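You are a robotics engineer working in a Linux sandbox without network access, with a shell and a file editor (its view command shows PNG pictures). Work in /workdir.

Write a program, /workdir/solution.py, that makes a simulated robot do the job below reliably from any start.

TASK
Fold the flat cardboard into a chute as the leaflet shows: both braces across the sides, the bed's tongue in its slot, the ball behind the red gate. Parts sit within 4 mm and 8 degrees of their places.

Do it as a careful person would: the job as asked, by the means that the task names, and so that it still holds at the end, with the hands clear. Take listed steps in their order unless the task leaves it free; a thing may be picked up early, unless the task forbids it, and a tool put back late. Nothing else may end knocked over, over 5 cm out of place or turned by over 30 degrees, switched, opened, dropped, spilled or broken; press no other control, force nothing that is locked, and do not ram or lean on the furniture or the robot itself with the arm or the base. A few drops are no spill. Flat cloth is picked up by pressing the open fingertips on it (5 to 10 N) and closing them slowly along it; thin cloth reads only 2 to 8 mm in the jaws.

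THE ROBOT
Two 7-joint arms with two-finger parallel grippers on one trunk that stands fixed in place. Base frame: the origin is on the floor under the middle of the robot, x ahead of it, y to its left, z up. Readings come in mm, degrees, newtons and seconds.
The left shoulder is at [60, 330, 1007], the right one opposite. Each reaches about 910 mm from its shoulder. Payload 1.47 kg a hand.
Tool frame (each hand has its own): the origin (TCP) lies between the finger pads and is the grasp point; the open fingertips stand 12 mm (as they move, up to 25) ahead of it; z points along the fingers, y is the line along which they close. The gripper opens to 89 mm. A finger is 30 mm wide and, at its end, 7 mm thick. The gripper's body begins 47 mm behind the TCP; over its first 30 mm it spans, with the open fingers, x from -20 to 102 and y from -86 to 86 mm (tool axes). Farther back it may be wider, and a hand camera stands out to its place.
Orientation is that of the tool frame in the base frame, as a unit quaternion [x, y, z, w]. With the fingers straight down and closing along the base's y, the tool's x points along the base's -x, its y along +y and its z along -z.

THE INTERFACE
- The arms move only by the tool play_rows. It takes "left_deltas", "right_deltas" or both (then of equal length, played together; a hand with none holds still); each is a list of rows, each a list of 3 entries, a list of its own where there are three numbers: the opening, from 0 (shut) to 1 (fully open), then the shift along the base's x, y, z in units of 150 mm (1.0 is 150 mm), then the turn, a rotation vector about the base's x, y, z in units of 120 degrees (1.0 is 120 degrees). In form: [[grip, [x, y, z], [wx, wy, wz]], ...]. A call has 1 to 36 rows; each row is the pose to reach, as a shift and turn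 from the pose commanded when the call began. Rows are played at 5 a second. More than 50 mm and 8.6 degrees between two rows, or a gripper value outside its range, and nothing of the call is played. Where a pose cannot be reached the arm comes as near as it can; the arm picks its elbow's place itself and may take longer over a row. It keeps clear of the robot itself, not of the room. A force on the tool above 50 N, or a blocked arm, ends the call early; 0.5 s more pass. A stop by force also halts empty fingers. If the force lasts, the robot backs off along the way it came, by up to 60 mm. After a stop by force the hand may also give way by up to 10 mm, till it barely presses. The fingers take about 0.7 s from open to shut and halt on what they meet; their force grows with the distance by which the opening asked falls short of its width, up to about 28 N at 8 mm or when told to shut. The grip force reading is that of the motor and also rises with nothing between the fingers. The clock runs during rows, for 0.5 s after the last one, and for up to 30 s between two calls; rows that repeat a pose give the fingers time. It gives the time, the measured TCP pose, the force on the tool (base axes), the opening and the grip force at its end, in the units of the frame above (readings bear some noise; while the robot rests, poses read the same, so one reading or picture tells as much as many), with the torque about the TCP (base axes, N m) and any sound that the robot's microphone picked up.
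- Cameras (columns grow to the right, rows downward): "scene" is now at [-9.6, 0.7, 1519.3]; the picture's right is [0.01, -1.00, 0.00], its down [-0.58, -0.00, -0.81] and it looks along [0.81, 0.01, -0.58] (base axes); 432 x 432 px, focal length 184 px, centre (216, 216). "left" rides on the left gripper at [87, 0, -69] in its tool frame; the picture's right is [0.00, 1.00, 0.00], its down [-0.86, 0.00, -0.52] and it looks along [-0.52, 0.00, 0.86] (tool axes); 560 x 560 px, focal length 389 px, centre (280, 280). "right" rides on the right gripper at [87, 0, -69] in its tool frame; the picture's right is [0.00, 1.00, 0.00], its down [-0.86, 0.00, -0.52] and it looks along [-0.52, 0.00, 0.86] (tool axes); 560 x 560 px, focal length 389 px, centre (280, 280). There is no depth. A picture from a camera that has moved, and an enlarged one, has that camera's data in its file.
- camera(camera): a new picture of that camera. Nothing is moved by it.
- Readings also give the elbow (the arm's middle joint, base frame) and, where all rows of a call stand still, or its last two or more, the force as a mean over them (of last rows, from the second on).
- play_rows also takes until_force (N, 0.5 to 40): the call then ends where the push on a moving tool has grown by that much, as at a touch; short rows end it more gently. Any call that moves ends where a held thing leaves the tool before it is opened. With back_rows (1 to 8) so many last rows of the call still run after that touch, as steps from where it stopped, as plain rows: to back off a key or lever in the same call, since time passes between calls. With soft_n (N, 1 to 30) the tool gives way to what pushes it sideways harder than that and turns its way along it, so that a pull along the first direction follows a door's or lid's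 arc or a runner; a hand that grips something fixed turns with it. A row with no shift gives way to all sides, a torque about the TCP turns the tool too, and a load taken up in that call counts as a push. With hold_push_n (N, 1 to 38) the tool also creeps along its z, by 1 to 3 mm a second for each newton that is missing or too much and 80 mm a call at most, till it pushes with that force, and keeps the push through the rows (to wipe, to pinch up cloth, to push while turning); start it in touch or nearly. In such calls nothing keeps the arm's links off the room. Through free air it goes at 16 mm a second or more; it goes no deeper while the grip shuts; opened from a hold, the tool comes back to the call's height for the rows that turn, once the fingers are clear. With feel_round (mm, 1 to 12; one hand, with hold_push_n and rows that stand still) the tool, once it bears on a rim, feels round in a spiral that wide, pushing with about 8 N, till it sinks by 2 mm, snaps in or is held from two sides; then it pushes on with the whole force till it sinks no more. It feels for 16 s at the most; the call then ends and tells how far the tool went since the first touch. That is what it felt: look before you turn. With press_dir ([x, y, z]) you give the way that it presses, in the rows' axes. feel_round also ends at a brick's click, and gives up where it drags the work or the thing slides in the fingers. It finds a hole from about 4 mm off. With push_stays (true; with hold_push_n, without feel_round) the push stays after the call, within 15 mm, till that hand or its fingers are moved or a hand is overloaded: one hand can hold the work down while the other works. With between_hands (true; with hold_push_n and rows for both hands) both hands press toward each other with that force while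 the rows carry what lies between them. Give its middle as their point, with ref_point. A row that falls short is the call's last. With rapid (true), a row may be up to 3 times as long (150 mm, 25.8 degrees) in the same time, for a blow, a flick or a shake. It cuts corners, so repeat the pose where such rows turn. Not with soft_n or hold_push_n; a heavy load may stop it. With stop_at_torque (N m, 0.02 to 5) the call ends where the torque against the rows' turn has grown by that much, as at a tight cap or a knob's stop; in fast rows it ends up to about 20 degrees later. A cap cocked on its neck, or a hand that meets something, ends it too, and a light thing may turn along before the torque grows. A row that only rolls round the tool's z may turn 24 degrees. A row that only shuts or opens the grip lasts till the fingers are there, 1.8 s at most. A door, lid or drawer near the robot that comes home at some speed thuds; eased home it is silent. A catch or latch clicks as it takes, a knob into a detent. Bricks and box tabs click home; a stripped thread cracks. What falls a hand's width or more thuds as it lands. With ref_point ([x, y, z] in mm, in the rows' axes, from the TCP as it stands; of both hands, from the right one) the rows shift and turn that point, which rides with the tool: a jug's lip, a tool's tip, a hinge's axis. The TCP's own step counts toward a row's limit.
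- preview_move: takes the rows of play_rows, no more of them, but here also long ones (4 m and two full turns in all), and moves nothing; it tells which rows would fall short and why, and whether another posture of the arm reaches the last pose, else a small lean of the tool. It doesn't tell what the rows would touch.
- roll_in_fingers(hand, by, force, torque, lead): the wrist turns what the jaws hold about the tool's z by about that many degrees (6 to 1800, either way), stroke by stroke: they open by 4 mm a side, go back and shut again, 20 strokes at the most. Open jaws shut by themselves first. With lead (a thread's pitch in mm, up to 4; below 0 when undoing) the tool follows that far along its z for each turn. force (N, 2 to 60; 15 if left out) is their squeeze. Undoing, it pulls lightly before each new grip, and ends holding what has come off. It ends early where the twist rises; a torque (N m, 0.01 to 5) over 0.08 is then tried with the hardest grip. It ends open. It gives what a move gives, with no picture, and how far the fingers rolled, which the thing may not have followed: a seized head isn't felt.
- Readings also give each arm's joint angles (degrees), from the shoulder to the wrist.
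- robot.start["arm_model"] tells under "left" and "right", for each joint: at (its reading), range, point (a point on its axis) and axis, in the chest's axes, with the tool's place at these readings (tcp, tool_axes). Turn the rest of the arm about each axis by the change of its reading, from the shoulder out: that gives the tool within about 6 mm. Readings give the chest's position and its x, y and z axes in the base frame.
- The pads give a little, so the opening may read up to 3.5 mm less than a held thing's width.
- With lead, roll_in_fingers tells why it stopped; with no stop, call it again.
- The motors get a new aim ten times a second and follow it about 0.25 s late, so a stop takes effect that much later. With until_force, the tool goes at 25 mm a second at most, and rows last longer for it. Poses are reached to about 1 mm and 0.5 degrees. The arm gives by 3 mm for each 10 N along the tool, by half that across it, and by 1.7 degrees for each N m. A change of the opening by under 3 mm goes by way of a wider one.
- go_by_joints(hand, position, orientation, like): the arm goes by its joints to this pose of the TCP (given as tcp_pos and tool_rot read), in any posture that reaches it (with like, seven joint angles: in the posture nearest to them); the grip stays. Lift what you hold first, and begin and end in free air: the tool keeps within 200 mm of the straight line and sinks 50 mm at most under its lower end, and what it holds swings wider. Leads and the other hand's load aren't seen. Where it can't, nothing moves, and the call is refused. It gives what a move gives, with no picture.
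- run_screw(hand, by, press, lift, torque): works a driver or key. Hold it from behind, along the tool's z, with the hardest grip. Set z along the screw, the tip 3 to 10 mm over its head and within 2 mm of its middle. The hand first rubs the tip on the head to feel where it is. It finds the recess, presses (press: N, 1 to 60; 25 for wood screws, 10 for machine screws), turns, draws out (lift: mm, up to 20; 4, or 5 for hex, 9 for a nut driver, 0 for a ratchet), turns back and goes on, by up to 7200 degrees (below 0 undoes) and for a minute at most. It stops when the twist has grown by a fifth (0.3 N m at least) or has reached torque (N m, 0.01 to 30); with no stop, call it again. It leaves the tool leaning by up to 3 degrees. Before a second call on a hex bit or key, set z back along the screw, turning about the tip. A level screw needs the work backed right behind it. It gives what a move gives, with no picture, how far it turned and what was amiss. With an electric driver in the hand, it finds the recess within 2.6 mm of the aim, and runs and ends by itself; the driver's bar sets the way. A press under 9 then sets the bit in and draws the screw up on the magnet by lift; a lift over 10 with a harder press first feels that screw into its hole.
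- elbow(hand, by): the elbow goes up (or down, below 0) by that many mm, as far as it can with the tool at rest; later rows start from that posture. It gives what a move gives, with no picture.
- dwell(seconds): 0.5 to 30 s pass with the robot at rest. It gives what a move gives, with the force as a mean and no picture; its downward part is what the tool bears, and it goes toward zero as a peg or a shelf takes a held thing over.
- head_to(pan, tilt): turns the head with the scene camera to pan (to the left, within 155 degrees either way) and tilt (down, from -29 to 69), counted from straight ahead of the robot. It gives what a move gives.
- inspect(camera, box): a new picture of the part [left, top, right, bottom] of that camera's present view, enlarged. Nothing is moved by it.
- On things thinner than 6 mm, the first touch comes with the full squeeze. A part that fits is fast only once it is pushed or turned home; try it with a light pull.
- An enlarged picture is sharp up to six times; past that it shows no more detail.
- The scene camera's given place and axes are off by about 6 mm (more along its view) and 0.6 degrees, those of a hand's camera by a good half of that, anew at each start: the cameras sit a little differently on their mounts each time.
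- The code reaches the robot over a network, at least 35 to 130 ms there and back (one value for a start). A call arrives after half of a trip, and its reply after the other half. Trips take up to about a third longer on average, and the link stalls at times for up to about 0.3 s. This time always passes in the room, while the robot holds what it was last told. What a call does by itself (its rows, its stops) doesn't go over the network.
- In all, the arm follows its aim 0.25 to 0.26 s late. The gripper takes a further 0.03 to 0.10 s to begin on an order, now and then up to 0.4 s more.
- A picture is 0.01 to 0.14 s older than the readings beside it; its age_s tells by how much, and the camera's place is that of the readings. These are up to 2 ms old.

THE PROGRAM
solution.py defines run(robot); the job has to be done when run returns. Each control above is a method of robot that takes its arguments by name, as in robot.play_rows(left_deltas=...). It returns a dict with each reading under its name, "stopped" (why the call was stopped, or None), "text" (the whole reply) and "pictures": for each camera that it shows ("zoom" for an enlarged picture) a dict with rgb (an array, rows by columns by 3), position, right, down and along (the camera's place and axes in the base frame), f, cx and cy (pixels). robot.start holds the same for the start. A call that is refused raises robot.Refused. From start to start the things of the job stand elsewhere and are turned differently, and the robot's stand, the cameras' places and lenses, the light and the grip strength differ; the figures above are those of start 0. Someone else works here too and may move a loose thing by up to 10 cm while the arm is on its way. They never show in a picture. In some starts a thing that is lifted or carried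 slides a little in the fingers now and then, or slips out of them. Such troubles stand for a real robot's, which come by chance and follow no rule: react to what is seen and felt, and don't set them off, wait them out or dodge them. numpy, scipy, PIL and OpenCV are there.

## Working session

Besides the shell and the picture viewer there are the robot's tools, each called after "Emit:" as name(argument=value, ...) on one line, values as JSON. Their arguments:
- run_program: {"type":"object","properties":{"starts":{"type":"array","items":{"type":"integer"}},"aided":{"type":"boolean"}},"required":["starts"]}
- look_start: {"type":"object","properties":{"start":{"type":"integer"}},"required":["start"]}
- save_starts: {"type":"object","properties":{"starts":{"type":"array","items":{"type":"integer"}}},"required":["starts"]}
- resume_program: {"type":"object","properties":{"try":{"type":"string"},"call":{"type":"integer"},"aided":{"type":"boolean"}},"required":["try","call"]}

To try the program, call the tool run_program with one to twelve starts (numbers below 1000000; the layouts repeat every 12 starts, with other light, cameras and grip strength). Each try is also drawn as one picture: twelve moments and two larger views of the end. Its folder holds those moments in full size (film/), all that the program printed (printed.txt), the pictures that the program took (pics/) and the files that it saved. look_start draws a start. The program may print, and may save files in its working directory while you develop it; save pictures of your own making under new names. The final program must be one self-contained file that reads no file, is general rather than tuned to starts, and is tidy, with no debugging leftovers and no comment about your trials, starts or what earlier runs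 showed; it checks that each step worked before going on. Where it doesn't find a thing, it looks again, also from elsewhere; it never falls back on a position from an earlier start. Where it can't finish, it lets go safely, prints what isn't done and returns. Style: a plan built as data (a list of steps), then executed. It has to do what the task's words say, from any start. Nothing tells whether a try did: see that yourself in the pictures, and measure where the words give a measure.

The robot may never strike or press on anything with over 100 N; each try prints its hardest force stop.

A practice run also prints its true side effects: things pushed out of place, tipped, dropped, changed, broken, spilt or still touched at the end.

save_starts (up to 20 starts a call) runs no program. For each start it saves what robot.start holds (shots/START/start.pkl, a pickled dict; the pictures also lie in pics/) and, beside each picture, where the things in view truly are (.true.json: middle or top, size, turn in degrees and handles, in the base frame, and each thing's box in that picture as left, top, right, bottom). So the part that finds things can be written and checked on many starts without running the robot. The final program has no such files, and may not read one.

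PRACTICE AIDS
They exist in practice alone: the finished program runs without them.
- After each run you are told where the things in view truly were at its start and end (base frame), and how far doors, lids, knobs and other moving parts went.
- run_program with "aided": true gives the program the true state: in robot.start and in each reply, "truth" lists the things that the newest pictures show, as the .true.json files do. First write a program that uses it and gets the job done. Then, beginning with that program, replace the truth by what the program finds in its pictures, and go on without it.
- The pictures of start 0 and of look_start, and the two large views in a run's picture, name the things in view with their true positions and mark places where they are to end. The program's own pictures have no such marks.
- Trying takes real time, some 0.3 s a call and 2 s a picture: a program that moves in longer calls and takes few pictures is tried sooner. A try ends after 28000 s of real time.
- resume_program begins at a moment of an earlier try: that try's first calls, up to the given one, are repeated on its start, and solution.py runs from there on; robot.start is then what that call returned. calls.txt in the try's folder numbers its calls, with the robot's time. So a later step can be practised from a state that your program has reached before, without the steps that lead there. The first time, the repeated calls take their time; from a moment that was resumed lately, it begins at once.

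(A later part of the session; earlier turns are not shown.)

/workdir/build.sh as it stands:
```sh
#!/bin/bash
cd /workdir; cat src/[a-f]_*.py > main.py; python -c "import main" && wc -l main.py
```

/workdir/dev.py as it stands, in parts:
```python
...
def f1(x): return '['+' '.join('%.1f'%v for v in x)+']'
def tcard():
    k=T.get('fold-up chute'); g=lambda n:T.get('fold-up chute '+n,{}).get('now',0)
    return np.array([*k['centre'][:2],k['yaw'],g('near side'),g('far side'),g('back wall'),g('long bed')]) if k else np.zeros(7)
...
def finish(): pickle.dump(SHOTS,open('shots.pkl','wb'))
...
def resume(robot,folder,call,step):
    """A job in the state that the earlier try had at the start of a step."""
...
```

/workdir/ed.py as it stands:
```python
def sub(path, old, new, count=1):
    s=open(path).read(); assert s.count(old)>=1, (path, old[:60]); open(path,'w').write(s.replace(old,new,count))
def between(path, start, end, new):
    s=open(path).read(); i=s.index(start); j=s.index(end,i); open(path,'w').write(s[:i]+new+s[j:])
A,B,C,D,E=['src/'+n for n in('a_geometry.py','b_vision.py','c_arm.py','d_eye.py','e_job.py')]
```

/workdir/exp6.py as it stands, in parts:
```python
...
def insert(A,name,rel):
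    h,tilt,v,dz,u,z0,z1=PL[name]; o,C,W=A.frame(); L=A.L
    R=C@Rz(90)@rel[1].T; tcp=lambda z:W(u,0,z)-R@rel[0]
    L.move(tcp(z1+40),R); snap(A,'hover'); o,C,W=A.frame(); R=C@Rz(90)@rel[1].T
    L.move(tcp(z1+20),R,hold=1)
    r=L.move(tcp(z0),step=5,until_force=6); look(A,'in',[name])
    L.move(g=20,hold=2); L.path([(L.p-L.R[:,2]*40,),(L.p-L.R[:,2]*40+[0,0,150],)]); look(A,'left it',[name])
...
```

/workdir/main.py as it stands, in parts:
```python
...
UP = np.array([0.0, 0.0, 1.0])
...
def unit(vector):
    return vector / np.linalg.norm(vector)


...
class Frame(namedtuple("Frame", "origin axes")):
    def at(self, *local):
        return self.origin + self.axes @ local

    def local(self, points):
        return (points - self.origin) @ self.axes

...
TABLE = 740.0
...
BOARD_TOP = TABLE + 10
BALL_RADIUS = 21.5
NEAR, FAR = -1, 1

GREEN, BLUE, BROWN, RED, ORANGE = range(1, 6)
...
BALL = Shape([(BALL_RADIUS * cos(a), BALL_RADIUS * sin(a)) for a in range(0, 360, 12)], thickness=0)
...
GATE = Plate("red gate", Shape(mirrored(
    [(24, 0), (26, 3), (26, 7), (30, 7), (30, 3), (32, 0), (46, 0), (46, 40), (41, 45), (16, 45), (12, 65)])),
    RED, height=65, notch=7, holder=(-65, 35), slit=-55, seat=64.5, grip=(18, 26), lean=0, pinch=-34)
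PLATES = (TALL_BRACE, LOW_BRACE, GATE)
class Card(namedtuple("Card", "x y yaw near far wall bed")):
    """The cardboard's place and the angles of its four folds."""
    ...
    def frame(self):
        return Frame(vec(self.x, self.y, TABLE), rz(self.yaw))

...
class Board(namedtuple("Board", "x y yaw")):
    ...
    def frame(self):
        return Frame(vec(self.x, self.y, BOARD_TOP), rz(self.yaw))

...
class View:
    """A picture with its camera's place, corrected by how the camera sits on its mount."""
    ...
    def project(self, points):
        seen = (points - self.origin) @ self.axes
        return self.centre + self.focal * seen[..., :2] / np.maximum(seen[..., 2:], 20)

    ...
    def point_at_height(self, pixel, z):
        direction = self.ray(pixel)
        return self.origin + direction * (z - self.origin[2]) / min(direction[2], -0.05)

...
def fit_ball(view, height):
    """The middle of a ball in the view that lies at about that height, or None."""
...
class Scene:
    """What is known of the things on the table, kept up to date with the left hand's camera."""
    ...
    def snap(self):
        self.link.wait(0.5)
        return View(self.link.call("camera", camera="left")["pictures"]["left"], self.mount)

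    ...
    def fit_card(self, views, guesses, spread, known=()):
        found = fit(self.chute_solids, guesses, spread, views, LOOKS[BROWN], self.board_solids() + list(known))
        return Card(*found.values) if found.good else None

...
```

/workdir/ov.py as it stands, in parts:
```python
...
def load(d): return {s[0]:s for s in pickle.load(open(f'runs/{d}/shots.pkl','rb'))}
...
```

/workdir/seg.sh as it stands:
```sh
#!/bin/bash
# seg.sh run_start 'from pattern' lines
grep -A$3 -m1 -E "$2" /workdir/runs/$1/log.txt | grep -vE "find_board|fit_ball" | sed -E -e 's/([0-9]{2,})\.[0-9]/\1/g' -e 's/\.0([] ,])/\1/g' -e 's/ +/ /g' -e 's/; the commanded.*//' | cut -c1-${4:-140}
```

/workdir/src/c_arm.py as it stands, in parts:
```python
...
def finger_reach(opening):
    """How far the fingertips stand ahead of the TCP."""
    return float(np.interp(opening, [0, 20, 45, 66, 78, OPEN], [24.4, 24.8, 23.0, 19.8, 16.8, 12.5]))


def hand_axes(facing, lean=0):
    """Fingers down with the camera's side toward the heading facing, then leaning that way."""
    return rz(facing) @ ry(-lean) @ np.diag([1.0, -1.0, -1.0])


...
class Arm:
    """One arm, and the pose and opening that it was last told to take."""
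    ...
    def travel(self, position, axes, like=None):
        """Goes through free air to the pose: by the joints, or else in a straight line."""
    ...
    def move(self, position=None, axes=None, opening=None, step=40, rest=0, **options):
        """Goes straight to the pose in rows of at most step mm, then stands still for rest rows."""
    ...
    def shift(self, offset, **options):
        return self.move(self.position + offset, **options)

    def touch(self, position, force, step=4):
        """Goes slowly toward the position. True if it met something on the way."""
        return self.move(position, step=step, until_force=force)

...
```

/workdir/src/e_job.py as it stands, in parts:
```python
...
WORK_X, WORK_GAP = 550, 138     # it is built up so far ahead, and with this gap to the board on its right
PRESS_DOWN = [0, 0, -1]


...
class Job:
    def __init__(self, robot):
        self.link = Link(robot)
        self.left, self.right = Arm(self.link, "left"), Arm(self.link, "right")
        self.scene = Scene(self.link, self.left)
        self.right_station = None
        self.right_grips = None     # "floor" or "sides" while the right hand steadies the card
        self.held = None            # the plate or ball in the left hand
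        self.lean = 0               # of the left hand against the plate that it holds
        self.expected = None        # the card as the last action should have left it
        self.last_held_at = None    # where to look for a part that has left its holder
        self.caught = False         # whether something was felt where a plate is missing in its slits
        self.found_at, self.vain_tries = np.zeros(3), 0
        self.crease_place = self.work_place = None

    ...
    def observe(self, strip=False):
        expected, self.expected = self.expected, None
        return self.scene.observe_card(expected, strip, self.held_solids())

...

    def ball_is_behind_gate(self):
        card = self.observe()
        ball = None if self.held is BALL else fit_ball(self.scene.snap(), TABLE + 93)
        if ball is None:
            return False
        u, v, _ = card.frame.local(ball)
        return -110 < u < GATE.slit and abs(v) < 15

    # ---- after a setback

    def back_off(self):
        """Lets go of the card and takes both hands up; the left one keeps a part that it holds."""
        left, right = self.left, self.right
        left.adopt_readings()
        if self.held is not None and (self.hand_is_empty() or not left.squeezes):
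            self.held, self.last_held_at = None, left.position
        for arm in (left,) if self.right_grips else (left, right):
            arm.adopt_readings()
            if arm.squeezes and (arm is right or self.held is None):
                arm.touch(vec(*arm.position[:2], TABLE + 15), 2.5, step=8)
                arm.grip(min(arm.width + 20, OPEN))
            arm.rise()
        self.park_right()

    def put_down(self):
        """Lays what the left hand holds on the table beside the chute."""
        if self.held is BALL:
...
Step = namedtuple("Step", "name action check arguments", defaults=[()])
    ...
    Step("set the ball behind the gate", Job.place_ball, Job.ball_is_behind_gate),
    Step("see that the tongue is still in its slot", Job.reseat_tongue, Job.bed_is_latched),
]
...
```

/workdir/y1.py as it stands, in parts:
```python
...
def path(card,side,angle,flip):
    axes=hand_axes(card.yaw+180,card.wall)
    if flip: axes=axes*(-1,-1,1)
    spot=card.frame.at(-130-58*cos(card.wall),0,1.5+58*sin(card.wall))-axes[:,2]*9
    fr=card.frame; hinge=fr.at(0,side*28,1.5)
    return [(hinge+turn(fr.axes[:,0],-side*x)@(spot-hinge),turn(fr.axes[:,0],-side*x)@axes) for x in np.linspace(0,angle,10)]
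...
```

```bash
cd /workdir && ./seg.sh 078_start62 '== .*crease the back' 12 200; sed -n 60,72p runs/078_start62/calls.txt | tr '\n' ';'; echo; cat > y4.py <<'EOF'
import pickle,glob,sys,numpy as np
from main import *
np.set_printoptions(precision=1,suppress=True,linewidth=200)
for d in sorted(sum([glob.glob('runs/%s_start*'%p) for p in sys.argv[1:]],[])):
    try: S=pickle.load(open(d+'/shots.pkl','rb'))
    except Exception: continue
    o=[]
    for n,pic,T,mount in S[-6:]:
        c=T['fold-up chute']; f=Card(*c['centre'][:2],c['yaw'],0,0,0,0).frame
        b=f.local(np.array(T['orange ball']['centre']))
        o.append(b)
    gate=f.local(np.array(T['red gate']['centre']))
    v=View(S[-3][1],S[-3][3]); fb=fit_ball(v,833)
    print(d[5:],'in hand',o[0],'end',o[-1],'gate',gate,'seen',None if fb is None else f.local(fb))
EOF
python y4.py 078 073 071 070 069 068
```

```text
== #53 t=74 crease the back wall's fold
 #58 touch right True left [1 -0.1 10] w0.0
 #61 confirm_card [601 211 -93 -0 0 -0.7 1] err [-1.6 -2.6 0.1 -0.1 -0.1 -0.7 1] s0.99 n231
 #63 touch left True left [-0.4 0.4 11] w70
 STOP #68 stopped in row 1 (right hand): the force on the tool passed its limit at 50 N (the readings are from after the
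 #68 play failed left miss [0.6 0.3 0.9] F [-0.4, 0.8, 0.8] joints [40, 33, -25, 98, -58, 83, 128]
crease the back wall's fold: stopped in row 1 (right hand): the force on the tool passed its limit at 50 N (the readings are from after the stop)
 #78 observe_card [602 215 -93 0.2 -0.1 22 -3.9] err [-2 -0.3 -0.3 0.1 -0.2 0.3 -1.7] s1.00 n698
== #78 t=123 crease the sides' folds
 #81 confirm_card [602 216 -93 0.2 0.1 22 -2] err [-1.5 0.6 -0.3 0.1 0 -0.4 0.2] s0.87 n164
 #95 observe_card [550 219 -89 21 17 22 -4.3] err [-2 -0.7 0.3 0.4 0 -0.4 -2.3] s1.00 n579
== #95 t=157 fold up the near side
 #99 touch right True left [-0.2 -0.8 10] w0.0
60 86.5 s dwell;61 86.5 s camera;62 90.4 s play_rows;63 91.4 s play_rows;64 92.4 s play_rows;65 94.0 s play_rows;66 98.3 s play_rows;67 106.9 s dwell;68 107.7 s play_rows;69 109.4 s play_rows;70 111.0 s dwell;71 113.3 s play_rows;72 115.3 s go_by_joints;
068_start12 in hand [246.4 -11.2  31. ] end [243.1  -9.4  31. ] gate [173.1  -3.1  44. ] seen None
068_start13 in hand [-99.  -7. 205.] end [-77.  -7.  93.] gate [-54.   6. 100.] seen [-78.2  -5.8  88.5]
068_start18 in hand [-98.   0. 213.] end [-77.   0.  93.] gate [-54.   0.  97.] seen [-78.2   0.3  90.4]
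068_start23 in hand [-95.5  -3.3 215. ] end [-76.4  -1.3  93. ] gate [-53.2  -1.5  97. ] seen [-76.3  -2.5  87.5]
068_start30 in hand [-94.1   1.7 214. ] end [-77.1   1.3  93. ] gate [-54.   -1.9  97. ] seen [-75.4   1.6  86.9]
068_start33 in hand [-94.   -2.3 215. ] end [-77.   -0.3  94. ] gate [-54.    0.1  97. ] seen [-76.3  -1.9  87.8]
069_start12 in hand [440.6   2.3  31. ] end [440.6   2.3  31. ] gate [370.8   8.9  44. ] seen NoneTraceback (most recent call last):
  File "/workdir/y4.py", line 13, in <module>
    v=View(S[-3][1],S[-3][3]); fb=fit_ball(v,833)
           ~^^^^
IndexError: list index out of range
```

```bash
cd /workdir && sed -i 's/    o=\[\]/    if len(S)<30: continue\n    o=[]/' y4.py && python y4.py 078 073 071 070 069 067 065 064 | grep -v "None$"; grep -h "#5[0-9] \|#6[0-9] " runs/078_start6[0-9]/log.txt | grep "touch left True" | cut -c1-70
```

```text
064_start16 in hand [-97.3  -0.2 214. ] end [-77.1  -2.   93. ] gate [-54.1   1.   97. ] seen [-77.6  -1.   87. ]
064_start19 in hand [-96.   -1.7 214. ] end [-77.   -0.3  93. ] gate [-54.    0.1  97. ] seen [-78.3  -0.2  87.4]
064_start21 in hand [-97.9  -0.3 213. ] end [-77.5  -0.2  94. ] gate [-54.3  -1.7  97. ] seen [-78.8  -1.1  89.2]
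064_start22 in hand [-96.9  -3.4 213. ] end [-77.   -0.7  93. ] gate [-54.   -1.9  97. ] seen [-78.5  -2.4  87.2]
065_start27 in hand [-94.   -1.6 214. ] end [-77.   -2.3  93. ] gate [-54.   -0.9  97. ] seen [-75.9  -3.5  86.7]
065_start32 in hand [-94.   -0.6 213. ] end [-77.   -0.3  93. ] gate [-54.   -1.9  97. ] seen [-75.6  -0.3  87.2]
065_start35 in hand [-96.1   1.6 212. ] end [-77.1   0.3  93. ] gate [-54.   -1.9  97. ] seen [-77.   -0.7  89.7]
067_start12 in hand [-95.   -1.7 214. ] end [-77.9  -4.4  92. ] gate [-55.   1.  98.] seen [-78.1  -3.8  87. ]
067_start18 in hand [-97.   -0.7 214. ] end [-77.    0.7  92. ] gate [-55.   2.  97.] seen [-79.1   0.2  88.3]
067_start20 in hand [-94.2  -2.7 213. ] end [-77.1  -2.3  93. ] gate [-54.    0.9  97. ] seen [-75.8  -3.1  87.6]
071_start12 in hand [-96.   0. 214.] end [-77.   1.  93.] gate [-53.   1.  97.] seen [-77.4   2.1  87.9]
071_start25 in hand [-94.  -3. 215.] end [-77.  -2.  94.] gate [-54.  -3.  97.] seen [-75.9  -2.3  90.2]
071_start26 in hand [-96.   -0.7 211. ] end [-77.   -1.3  93. ] gate [-54.    1.1  97. ] seen [-78.9  -1.1  87.8]
071_start28 in hand [-96.   -0.4 212. ] end [-77.   -0.7  93. ] gate [-54.    0.1  97. ] seen [-77.4  -2.1  86.9]
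071_start34 in hand [-96.   1. 212.] end [-77.   0.  92.] gate [-54.   1.  97.] seen [-77.1  -1.5  85. ]
071_start41 in hand [-95.   -0.7 214. ] end [-77.    0.7  93. ] gate [-54.    2.1  97. ] seen [-76.8   1.1  88.3]
073_start50 in hand [-95.    1.3 211. ] end [-77.   -0.3  94. ] gate [-54.    0.1  97. ] seen [-76.3  -1.6  87.6]
073_start56 in hand [-96.1  -0.  212. ] end [-77.1  -0.   93. ] gate [-54.   -0.8  97. ] seen [-77.6  -3.2  87.1]
073_start57 in hand [-96.   -1.4 210. ] end [-77.   -1.7  94. ] gate [-54.   -0.9  97. ] seen [-77.   -4.4  87.6]
078_start60 in hand [-95.1   0.  215. ] end [-77.1   0.3  93. ] gate [-54.1   1.1  97. ] seen [-76.6  -0.6  88.7]
078_start61 in hand [-96.1   1.6 215. ] end [-77.1   1.3  93. ] gate [-54.    0.1  97. ] seen [-77.9   2.1  88.8]
078_start62 in hand [-96.1  -1.  211. ] end [-77.  -2.  93.] gate [-54.   -0.8  97. ] seen [-77.1  -3.6  87.8]
078_start63 in hand [-92.9  -3.9 213. ] end [-76.9  -4.   93. ] gate [-54.1   0.2  97. ] seen [-76.   -5.5  87.4]
078_start64 in hand [-97.    1.3 213. ] end [-77.    0.7  93. ] gate [-54.    0.1  97. ] seen [-77.7   1.4  89.8]
078_start65 in hand [-98.   -2.7 215. ] end [-77.9  -5.4  93. ] gate [-55.   0.  97.] seen [-77.7  -7.3  87.7]
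078_start66 in hand [-97.1   0.6 215. ] end [-77.1   0.3  93. ] gate [-54.1   1.1  97. ] seen [-78.5   0.8  87.8]
078_start67 in hand [-94.   -0.6 211. ] end [-76.   -1.3  93. ] gate [-53.    0.1  97. ] seen [-77.3  -1.2  84.9]
078_start68 in hand [-98.1  -1.1 213. ] end [-77.1  -1.   93. ] gate [-54.1   0.2  97. ] seen [-77.8   0.3  87.9]
078_start69 in hand [-97.1   1.6 212. ] end [-77.1   1.3  94. ] gate [-54.1   1.1  97. ] seen [-77.3   0.5  88.1]
078_start70 in hand [-93.  -1. 213.] end [-77.  -1.  92.] gate [-54.  -1.  97.] seen [-76.4  -2.6  86.6]
078_start71 in hand [-95.   -0.7 213. ] end [-77.   -0.3  93. ] gate [-54.    0.1  97. ] seen [-77.2  -1.8  88.1]
  #63 touch left True left [-0.4 0.4 11.2] w70.8
  #61 touch left True left [0.3 1.6 8.2] w71.4
  #61 touch left True left [0.6 -0.3 5.1] w71.1
  #61 touch left True left [0.8 0.3 5.4] w71.2
```

```bash
cd /workdir && cat > y5.py <<'EOF'
import pickle,glob,sys,numpy as np
import main as M
from main import *
np.set_printoptions(precision=1,suppress=True,linewidth=200)
E=[]
for d in sorted(sum([glob.glob('runs/%s_start*'%p) for p in sys.argv[1:]],[])):
    S=pickle.load(open(d+'/shots.pkl','rb'))
    T=S[-1][2]; c=T['fold-up chute']; g=lambda n:T['fold-up chute '+n]['now']
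    tc=Card(*c['centre'][:2],c['yaw'],g('near side'),g('far side'),g('back wall'),g('long bed'))
    tb=tc.frame.local(np.array(T['orange ball']['centre']))
    sc=Scene(None,None); sc.fitted=list(PLATES); sc.standing=[]
    V=[View(s[1],s[3]) for s in S[-2:]]
    card=sc.fit_card(V,[tc],(10,10,4,3,3,.5,.5))
    o=[]
    for v in V:
        b=fit_ball(v,833); p=v.point_at_height(v.project(b),833); o.append(card.frame.local(p)[1]-tb[1])
    # crossing of the two rays
    A=np.zeros((3,3));B=np.zeros(3)
    for v in V:
        r=unit(fit_ball(v,833)-v.origin); P=np.eye(3)-np.outer(r,r); A+=P; B+=P@v.origin
    x=card.frame.local(np.linalg.solve(A,B)); o.append(x[1]-tb[1]); E.append(o)
    print(d[5:],tb,np.array(o),x,card.frame.local(V[0].origin),card.frame.local(V[1].origin))
print(np.mean(E,0),np.std(E,0))
EOF
python y5.py 078 073 071
```

```text
071_start12 [-77.   1.  93.] [-0.4 -0.5 -0.5] [-76.8   0.5  92.5] [-154.9   44.6  347.6] [-49.   33.5 368.6]
071_start25 [-77.  -2.  94.] [0.8 0.8 0.9] [-77.4  -1.1  93.4] [-146.4   38.5  345.1] [-51.4  26.9 362.5]
071_start26 [-77.   -1.3  93. ] [-0. -0.  0.] [-76.9  -1.3  93.3] [-157.2   42.1  352.6] [-52.   33.  373.3]
071_start28 [-77.   -0.7  93. ] [0.3 0.3 0.4] [-76.9  -0.3  93.3] [-150.6   38.   336.5] [-51.4  30.1 355.7]
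071_start34 [-77.   0.  92.] [-0.3  0.2  0. ] [-77.4   0.   93.5] [-153.2   37.6  353.5] [-51.9  28.9 372.7]
071_start41 [-77.    0.7  93. ] [-1.3 -1.  -1.1] [-77.1  -0.5  93.1] [-148.7   40.9  345.7] [-49.4  29.5 364.6]
073_start50 [-77.   -0.3  94. ] [-0.5 -0.4 -0.4] [-77.2  -0.7  93.6] [-151.    37.3  347.4] [-50.6  29.4 366.7]
073_start56 [-77.1  -0.   93. ] [0.3 0.2 0.4] [-77.1   0.3  93.7] [-153.8   42.2  349.7] [-48.3  31.3 369. ]
073_start57 [-77.   -1.7  94. ] [0.2 0.2 0.4] [-77.4  -1.3  94.5] [-146.2   36.7  337.6] [-50.3  25.  356.8]
078_start60 [-77.1   0.3  93. ] [-0.6 -0.2 -0.4] [-77.1  -0.1  93. ] [-148.6   39.9  346.2] [-48.6  29.3 365.1]
078_start61 [-77.1   1.3  93. ] [0.1 0.4 0.3] [-77.    1.6  93.1] [-153.5   44.8  350.4] [-48.1  31.9 370.8]
078_start62 [-77.  -2.  93.] [0.6 0.7 0.7] [-77.1  -1.3  93.3] [-152.    39.6  344.7] [-49.8  29.9 364.3]
078_start63 [-76.9  -4.   93. ] [0.2 0.4 0.4] [-77.1  -3.6  93.7] [-151.9   44.2  350. ] [-46.4  32.  371. ]
078_start64 [-77.    0.7  93. ] [-0.3 -0.1 -0.1] [-77.2   0.5  93.4] [-151.7   40.8  345.1] [-51.6  30.7 364.2]
078_start65 [-77.9  -5.4  93. ] [-0.3 -0.3 -0.4] [-76.9  -5.8  92.1] [-148.7   37.8  346.3] [-50.4  25.8 365.2]
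078_start66 [-77.1   0.3  93. ] [-0.2  0.1 -0.1] [-76.8   0.2  92.8] [-152.    39.7  346.8] [-52.5  29.8 366.3]
078_start67 [-76.   -1.3  93. ] [0.7 0.8 0.9] [-77.5  -0.4  94. ] [-152.5   42.9  351.3] [-49.4  31.  370.9]
078_start68 [-77.1  -1.   93. ] [0.8 0.9 0.7] [-76.7  -0.3  92.4] [-156.    39.4  343.6] [-54.8  35.6 363.8]
078_start69 [-77.1   1.3  94. ] [-1.4 -1.1 -1.2] [-76.8   0.1  92.7] [-150.2   39.8  344.1] [-49.2  29.6 363.4]
078_start70 [-77.  -1.  92.] [-0.4 -0.2 -0.3] [-77.1  -1.3  92.9] [-150.5   43.9  349.3] [-45.9  31.2 368.8]
078_start71 [-77.   -0.3  93. ] [0.2 0.2 0.3] [-77.   -0.   93.6] [-154.1   35.9  344.6] [-54.9  31.6 364.8]
[-0.1  0.1  0. ] [0.6 0.5 0.6]
```

```bash
cd /workdir && python - <<'E'
from ed import *
sub(A,'''BALL_RADIUS = 21.5
''','''BALL_RADIUS = 21.5
BALL_SEAT_U, BALL_SEAT_Z = -77.0, 93.0    # its middle when it rests against the gate
''')
between(E,'    def ball_is_behind_gate(self):','    # ---- after a setback','''    def ball_is_behind_gate(self):
        card = self.observe()
        view = self.scene.snap()
        ball = None if self.held is BALL else fit_ball(view, TABLE + BALL_SEAT_Z)
        if ball is None:
            return False
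        u, self.ball_offset, _ = card.frame.local(view.point_at_height(view.project(ball), TABLE + BALL_SEAT_Z))
        return -110 < u < GATE.slit and abs(self.ball_offset) < 15

    def centre_ball(self):
        """Rolls the ball to the middle of the bed under the shut fingertips, if it has strayed."""
        left, card = self.left, self.scene.card
        if abs(self.ball_offset) > BALL_PLAY:
            top = card.frame.at(BALL_SEAT_U, 1.5 * self.ball_offset, BALL_SEAT_Z + BALL_RADIUS + finger_reach(0))
            left.travel(top + UP * 100, hand_axes(card.yaw + 90))
            left.move(top + UP * 40, opening=0, rest=2)
            left.move(top + UP * 6, step=12, rest=1)
            left.touch(top - UP * 4, 2, step=1)
            left.shift(card.frame.axes[:, 1] * -2.2 * self.ball_offset, step=1.5, rest=1)
            left.shift(UP * 12, step=2)
            left.shift(UP * 120)

    def ball_is_centred(self):
        return self.ball_is_behind_gate() and abs(self.ball_offset) < BALL_PLAY + 0.5

''')
sub(E,'''PRESS_DOWN = [0, 0, -1]
''','''BALL_PLAY = 2.5                 # the ball may lie so far beside the middle of the bed
PRESS_DOWN = [0, 0, -1]
''')
sub(E,'''        self.found_at, self.vain_tries = np.zeros(3), 0
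''','''        self.ball_offset = 0        # how far the ball was last seen beside the middle of the bed
        self.found_at, self.vain_tries = np.zeros(3), 0
''')
sub(E,'''    Step("see that the tongue''','''    Step("see that the ball lies in the middle", Job.centre_ball, Job.ball_is_centred),
    Step("see that the tongue''')
E
./build.sh; tail -3 runs/078_start63/calls.txt; cat > solution.py <<'EOF'
import sys; sys.path.insert(0,'/workdir')
import dev, main as M, numpy as np
def run(robot):
    job=dev.resume(robot,'078_start63',346,11); job.scene.latched=True
    def show(tag):
        ok=job.ball_is_centred(); c=dev.tcard(); f=M.Card(*c).frame
        print(tag,ok,'seen %.1f'%job.ball_offset,'ball',f.local(np.array(dev.T['orange ball']['centre'])),'gate',f.local(np.array(dev.T['red gate']['centre'])),dev.f1(c))
    sh=M.Arm.shift
    def s(a,o,**k):
        print('   F',job.link.readings['left_wrist_force']); return sh(a,o,**k)
    M.Arm.shift=s
    show('start')
    for off in (None,-5,None,5,None,-5,None):
        if off: job.ball_offset=off
        job.centre_ball(); show('after %s'%off)
    dev.finish()
EOF
```

```text
1732 main.py
346 619.4 s go_by_joints
347 620.5 s dwell
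348 620.5 s camera
```

Emit:
resume_program(try="078_start63", call=346, aided=true)

```text
start 63: the program ran to its end; ended at 756 s after 99 calls; force stops 0; side effects: none; picture: runs/079_start63/film.png
truly, at the start (base frame, mm): fold-up chute middle [591.0, 131.0, 741.0], turned -109.0 degrees; tall brace middle [729.0, -140.0, 785.0], turned -1.0 degrees; low brace middle [735.0, -70.0, 767.0], turned -1.0 degrees; red gate middle [605.0, -69.0, 784.0], turned -1.0 degrees; orange ball middle [609.0, -139.0, 771.0], turned -95.0 degrees; fold-up chute near side middle [533.0, 176.0, 741.0], turned to 0.0 degrees (shut 90.0, open 0.0); fold-up chute back wall middle [646.0, 294.0, 741.0], turned to -0.0 degrees (shut 90.0, open 0.0); fold-up chute far side middle [665.0, 132.0, 741.0], turned to 0.0 degrees (shut 90.0, open 0.0); fold-up chute long bed middle [701.0, 456.0, 741.0], turned to 0.0 degrees (shut 109.0, open 0.0); yellow towel middle [575.0, -361.0, 768.0]; chute leaflet middle [939.0, 328.0, 873.0], turned -98.0 degrees; small parts board middle [670.0, -104.0, 751.0], turned -91.0 degrees
truly, at the end (base frame, mm): fold-up chute middle [560.0, 243.0, 741.0], turned -92.0 degrees; tall brace middle [564.0, 344.0, 776.0], turned -2.0 degrees; low brace middle [559.0, 233.0, 758.0], turned -3.0 degrees; red gate middle [562.0, 297.0, 837.0], turned -3.0 degrees; orange ball middle [564.0, 320.0, 833.0], turned -120.0 degrees; fold-up chute near side middle [532.0, 269.0, 783.0], turned to 89.4 degrees (shut 90.0, open 0.0); fold-up chute long bed middle [560.0, 250.0, 785.0], turned to 107.8 degrees (shut 109.0, open 0.0); fold-up chute far side middle [589.0, 266.0, 783.0], turned to 89.2 degrees (shut 90.0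, open 0.0); fold-up chute back wall middle [565.0, 372.0, 784.0], turned to 91.2 degrees (shut 90.0, open 0.0); yellow towel middle [575.0, -361.0, 768.0]
truly, parts that move: fold-up chute near side turns from 90 (shut) to 0 (open) degrees: 0 at the start, 0 to 124.9 on the way, 89.4 at the end; fold-up chute back wall turns from 90 (shut) to 0 (open) degrees: -0 at the start, -0 to 112 on the way, 91.2 at the end; fold-up chute far side turns from 90 (shut) to 0 (open) degrees: 0 at the start, 0 to 122.4 on the way, 89.2 at the end; fold-up chute long bed turns from 109 (shut) to 0 (open) degrees: 0 at the start, -2.1 to 107.9 on the way, 107.8 at the end
```

```bash
cd /workdir && grep -v "observe_card\|fit_ball" $(ls -dt runs/* | head -1)/log.txt | cut -c1-170
```

```text
start False seen -4.5 ball [-76.9  -3.7  93. ] gate [-54.1   1.1  97. ] [560.0 243.0 -92.0 90.2 88.5 91.2 107.7]
  #12 touch left True left [-0.2 0.3 3.5] w0.0
   F [-0.8, -0.3, 0.3]
   F [0.3, -0.2, 0.6]
   F [0.1, -0.1, 1.0]
after None True seen -0.9 ball [-77.1   0.3  93. ] gate [-54.1   1.1  97. ] [560.0 243.0 -92.0 90.4 88.2 91.2 107.7]
  #27 touch left True left [0.3 -0.0 3.6] w0.0
   F [-0.4, 0.0, 0.3]
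   F [-0.6, -0.1, -0.3]
   F [-0.3, -0.6, 0.3]
after -5 True seen 0.7 ball [-77.1   1.3  93. ] gate [-54.1   2.1  97. ] [560.0 243.0 -92.0 90.5 88.2 91.2 107.7]
after None True seen 0.8 ball [-77.1   1.3  93. ] gate [-54.1   2.1  97. ] [560.0 243.0 -92.0 90.5 88.2 91.2 107.7]
  #50 touch left True left [-0.5 0.2 3.8] w0.0
   F [0.4, 0.2, 1.1]
   F [0.3, 0.0, 2.0]
   F [-0.8, -0.4, 0.2]
after 5 False seen -3.9 ball [-76.9  -3.7  93. ] gate [-54.   -0.9  97. ] [560.0 243.0 -92.0 89.0 89.6 91.2 107.8]
  #65 touch left True left [-0.1 -0.1 3.7] w0.0
   F [-0.2, 0.6, 0.3]
   F [0.7, 0.0, 0.3]
   F [-0.2, 0.7, -0.1]
after None True seen -2.6 ball [-77.   -2.7  93. ] gate [-54.   -0.9  97. ] [560.0 243.0 -92.0 89.0 89.6 91.2 107.8]
  #80 touch left True left [0.3 -0.5 3.7] w0.0
   F [0.3, 0.2, 0.2]
   F [0.2, 0.6, 0.9]
   F [0.4, -0.2, -0.3]
after -5 True seen 1.4 ball [-77.1   1.3  93. ] gate [-54.    0.1  97. ] [560.0 243.0 -92.0 89.4 89.2 91.2 107.8]
after None True seen 1.3 ball [-77.1   1.3  93. ] gate [-54.    0.1  97. ] [560.0 243.0 -92.0 89.4 89.2 91.2 107.8]
```

```bash
cd /workdir && python - <<'E'
from ed import *
sub(E,'''            left.touch(top - UP * 4, 2, step=1)
''','''            left.touch(top - UP * 4, 2, step=1)
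            left.shift(UP * -0.7)
''')
E
./build.sh; sed -i 's/for off in (None,-5,None,5,None,-5,None)/for off in (None,-4,None,4,None,-4,None,4,None)/' solution.py
```

```text
1733 main.py
```

Emit:
resume_program(try="078_start63", call=346, aided=true)

```text
start 63: the program ran to its end; ended at 827 s after 152 calls; force stops 0; side effects: none; picture: runs/080_start63/film.png
truly, at the start (base frame, mm): fold-up chute middle [591.0, 131.0, 741.0], turned -109.0 degrees; tall brace middle [729.0, -140.0, 785.0], turned -1.0 degrees; low brace middle [735.0, -70.0, 767.0], turned -1.0 degrees; red gate middle [605.0, -69.0, 784.0], turned -1.0 degrees; orange ball middle [609.0, -139.0, 771.0], turned -95.0 degrees; fold-up chute near side middle [533.0, 176.0, 741.0], turned to 0.0 degrees (shut 90.0, open 0.0); fold-up chute back wall middle [646.0, 294.0, 741.0], turned to -0.0 degrees (shut 90.0, open 0.0); fold-up chute far side middle [665.0, 132.0, 741.0], turned to 0.0 degrees (shut 90.0, open 0.0); fold-up chute long bed middle [701.0, 456.0, 741.0], turned to 0.0 degrees (shut 109.0, open 0.0); yellow towel middle [575.0, -361.0, 768.0]; chute leaflet middle [939.0, 328.0, 873.0], turned -98.0 degrees; small parts board middle [670.0, -104.0, 751.0], turned -91.0 degrees
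truly, at the end (base frame, mm): fold-up chute middle [560.0, 243.0, 741.0], turned -93.0 degrees; tall brace middle [564.0, 344.0, 776.0], turned -3.0 degrees; low brace middle [559.0, 232.0, 758.0], turned -3.0 degrees; red gate middle [562.0, 297.0, 838.0], turned -3.0 degrees; orange ball middle [562.0, 320.0, 833.0], turned -108.0 degrees; fold-up chute near side middle [532.0, 269.0, 783.0], turned to 89.3 degrees (shut 90.0, open 0.0); fold-up chute long bed middle [560.0, 250.0, 785.0], turned to 107.8 degrees (shut 109.0, open 0.0); fold-up chute far side middle [589.0, 266.0, 783.0], turned to 89.2 degrees (shut 90.0, open 0.0); fold-up chute back wall middle [565.0, 372.0, 784.0], turned to 91.1 degrees (shut 90.0, open 0.0); yellow towel middle [575.0, -361.0, 768.0]
truly, parts that move: fold-up chute near side turns from 90 (shut) to 0 (open) degrees: 0 at the start, 0 to 90.9 on the way, 89.3 at the end; fold-up chute back wall turns from 90 (shut) to 0 (open) degrees: -0 at the start, -0 to 91.2 on the way, 91.1 at the end; fold-up chute far side turns from 90 (shut) to 0 (open) degrees: 0 at the start, 0 to 89.3 on the way, 89.2 at the end; fold-up chute long bed turns from 109 (shut) to 0 (open) degrees: 0 at the start, 0 to 107.8 on the way, 107.8 at the end
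```

```bash
cd /workdir && grep -v "observe_card\|fit_ball" $(ls -dt runs/* | head -1)/log.txt | cut -c1-170 | awk '/^   F/{printf "%s", $0; next}{print}'
```

```text
start False seen -4.6 ball [-76.9  -3.7  93. ] gate [-54.1   1.1  97. ] [560.0 243.0 -92.0 90.2 88.5 91.2 107.7]
  #12 touch left True left [0.2 1.1 3.9] w0.0
   F [-0.6, 0.3, 0.3]   F [0.5, 0.0, 2.5]   F [-0.1, 1.1, 3.6]   F [-0.3, -0.5, -0.1]after None True seen -0.3 ball [-77.1   0.3  93. ] gate [-54.1   2.1  97. ] [560.0 243.0 -92.0 90.6 88.1 91.2 107.8]
  #28 touch left True left [0.8 -0.5 3.7] w0.0
   F [-0.6, -0.3, 0.1]   F [0.8, 0.4, 2.0]   F [-0.1, 0.1, 2.3]   F [0.2, 0.3, 1.0]after -4 False seen 3.2 ball [-77.3   3.   93. ] gate [-54.1   1.2  97. ] [560.0 243.0 -93.0 90.8 87.8 91.2 107.8]
  #44 touch left True left [-0.8 0.4 3.7] w0.0
   F [-0.1, -0.1, 0.3]   F [0.0, 0.0, 0.9]   F [0.5, 1.2, 2.3]   F [0.0, 0.7, 0.4]after None True seen -0.5 ball [-77.1  -1.   93. ] gate [-54.1   0.2  97. ] [560.0 243.0 -93.0 90.4 88.3 91.2 107.8]
  #60 touch left True left [0.5 -0.2 3.7] w0.0
   F [-0.5, 0.2, 0.6]   F [0.5, 0.1, 1.0]   F [-1.2, 0.0, 3.2]   F [-0.3, -0.2, -0.3]after 4 False seen -4.3 ball [-76.9  -3.7  93. ] gate [-54.1   1.1  97. ] [560.0 243.0 -92.0 90.1 88.5 91.2 107.8]
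  #76 touch left True left [0.8 0.1 3.6] w0.0
   F [-0.8, -0.3, 1.1]   F [-0.1, -0.1, 1.2]   F [-0.2, 0.0, 0.5]   F [0.1, 0.7, 0.4]after None True seen -0.9 ball [-77.1   0.3  93. ] gate [-54.1   1.1  97. ] [560.0 243.0 -92.0 90.1 88.5 91.2 107.8]
  #92 touch left True left [0.4 0.0 3.5] w0.0
   F [1.1, 0.4, 0.7]   F [-0.1, -0.2, 2.3]   F [-0.1, -0.9, 3.6]   F [0.0, 0.3, -0.8]after -4 False seen 3.3 ball [-77.3   3.   93. ] gate [-54.1   1.2  97. ] [560.0 243.0 -93.0 90.4 88.2 91.2 107.8]
  #108 touch left True left [0.8 0.7 3.8] w0.0
   F [0.1, -0.2, 1.3]   F [1.1, 0.0, 2.0]   F [0.2, 0.3, 1.1]   F [0.2, 0.3, 0.1]after None True seen 0.3 ball [-77.1  -1.   93. ] gate [-54.1   0.2  97. ] [560.0 243.0 -93.0 89.7 88.9 91.1 107.8]
  #124 touch left True left [0.6 -0.2 3.6] w0.0
   F [-0.4, 0.9, 0.9]   F [-0.3, 0.2, 2.3]   F [0.1, 1.2, 2.4]   F [0.0, -0.4, 0.2]after 4 False seen -3.7 ball [-76.9  -3.7  93. ] gate [-54.    0.1  97. ] [560.0 243.0 -92.0 89.2 89.3 91.1 107.8]
  #140 touch left True left [0.6 -0.7 3.6] w0.0
   F [-0.6, 0.7, 0.3]   F [-0.3, -1.4, 2.1]   F [0.3, -0.8, 2.9]   F [0.4, 0.3, -0.4]after None True seen -0.3 ball [-77.  -2.  93.] gate [-54.   -0.8  98. ] [560.0 243.0 -93.0 89.3 89.2 91.1 107.8]
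```

```bash
cd /workdir && ./build.sh && awk 'length>120 {print FNR": "length}' main.py; cp main.py solution.py; md5sum solution.py; grep -n -i "truth\|open(\|pickle\|debug\|trial\|start [0-9]" solution.py; diff good_072.py solution.py | head -150
```

```text
1733 main.py
1453c51ff566a627852e4fa205016f77  solution.py
1423:            self.get_into_the_open(plate, frame, obstacles)
1426:    def get_into_the_open(self, plate, frame, obstacles):
123a124
> BALL_SEAT_U, BALL_SEAT_Z = -77.0, 93.0    # its middle when it rests against the gate
495a497,500
> class Shortfall(Setback):
>     """The arm could not follow its rows."""
> 
> 
581,582c586,587
<     def posture(self, position, axes):
<         """Joint angles for the pose with the elbow up and the wrist untwisted, or None if out of reach."""
---
>     def posture(self, position, axes, swivel=0):
>         """Joint angles for the pose, or None if it is out of reach; swivel swings the raised elbow to the left."""
585c590,591
<             return np.concatenate([at - position, 300 * (turned - axes).ravel(), (0.04, 0.015) * joints[[2, 4]]])
---
>             twists = 0.04 * (joints[2] - swivel), 0.015 * joints[4]
>             return np.concatenate([at - position, 300 * (turned - axes).ravel(), twists])
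634,635c640,643
<             if reply["stopped"] or short:
<                 raise Setback(reply["stopped"] or f"the {self.name} hand fell short")
---
>             if reply["stopped"]:
>                 raise Setback(reply["stopped"])
>             if short:
>                 raise Shortfall(f"the {self.name} hand fell short")
686a695
>         """Goes straight up; if a joint comes to its end well above the table, it goes on in another posture."""
688c697,703
<             self.move(self.above(self.position, self.axes, height), step=12)
---
>             goal = self.above(self.position, self.axes, height), self.axes
>             try:
>                 self.move(*goal, step=12)
>             except Shortfall:
>                 if self.position[2] < TABLE + 100:
>                     raise
>                 self.travel(*goal)
928a944
> BALL_PLAY = 2.5                 # the ball may lie so far beside the middle of the bed
1013a1030
>         self.ball_offset = 0        # how far the ball was last seen beside the middle of the bed
1155c1172
<             axes = hand_axes(card.yaw + 180, card.wall)
---
>             axes = hand_axes(card.yaw, -card.wall)
1160c1177,1178
<         left.travel(*grasp(130))
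---
>         # With the camera toward the floor and the elbow out, the wrist stays bent and short of its ends as it rocks.
>         left.travel(*grasp(130), like=left.posture(*grasp(130), swivel=50))
1233c1251
<                      if all(self.left.reaches(*grip_pose(plate, frame, lean, rise)) for rise in (85, 0))), 50)
---
>                      if all(self.left.reaches(*grip_pose(plate, frame, lean, rise)) for rise in (110, 0))), 50)
1616c1634,1635
<         ball = None if self.held is BALL else fit_ball(self.scene.snap(), TABLE + 93)
---
>         view = self.scene.snap()
>         ball = None if self.held is BALL else fit_ball(view, TABLE + BALL_SEAT_Z)
1619,1620c1638,1656
<         u, v, _ = card.frame.local(ball)
<         return -110 < u < GATE.slit and abs(v) < 15
---
>         u, self.ball_offset, _ = card.frame.local(view.point_at_height(view.project(ball), TABLE + BALL_SEAT_Z))
>         return -110 < u < GATE.slit and abs(self.ball_offset) < 15
> 
>     def centre_ball(self):
>         """Rolls the ball to the middle of the bed under the shut fingertips, if it has strayed."""
>         left, card = self.left, self.scene.card
>         if abs(self.ball_offset) > BALL_PLAY:
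>             top = card.frame.at(BALL_SEAT_U, 1.5 * self.ball_offset, BALL_SEAT_Z + BALL_RADIUS + finger_reach(0))
>             left.travel(top + UP * 100, hand_axes(card.yaw + 90))
>             left.move(top + UP * 40, opening=0, rest=2)
>             left.move(top + UP * 6, step=12, rest=1)
>             left.touch(top - UP * 4, 2, step=1)
>             left.shift(UP * -0.7)
>             left.shift(card.frame.axes[:, 1] * -2.2 * self.ball_offset, step=1.5, rest=1)
>             left.shift(UP * 12, step=2)
>             left.shift(UP * 120)
> 
>     def ball_is_centred(self):
>         return self.ball_is_behind_gate() and abs(self.ball_offset) < BALL_PLAY + 0.5
1659a1696
>     Step("see that the ball lies in the middle", Job.centre_ball, Job.ball_is_centred),
```

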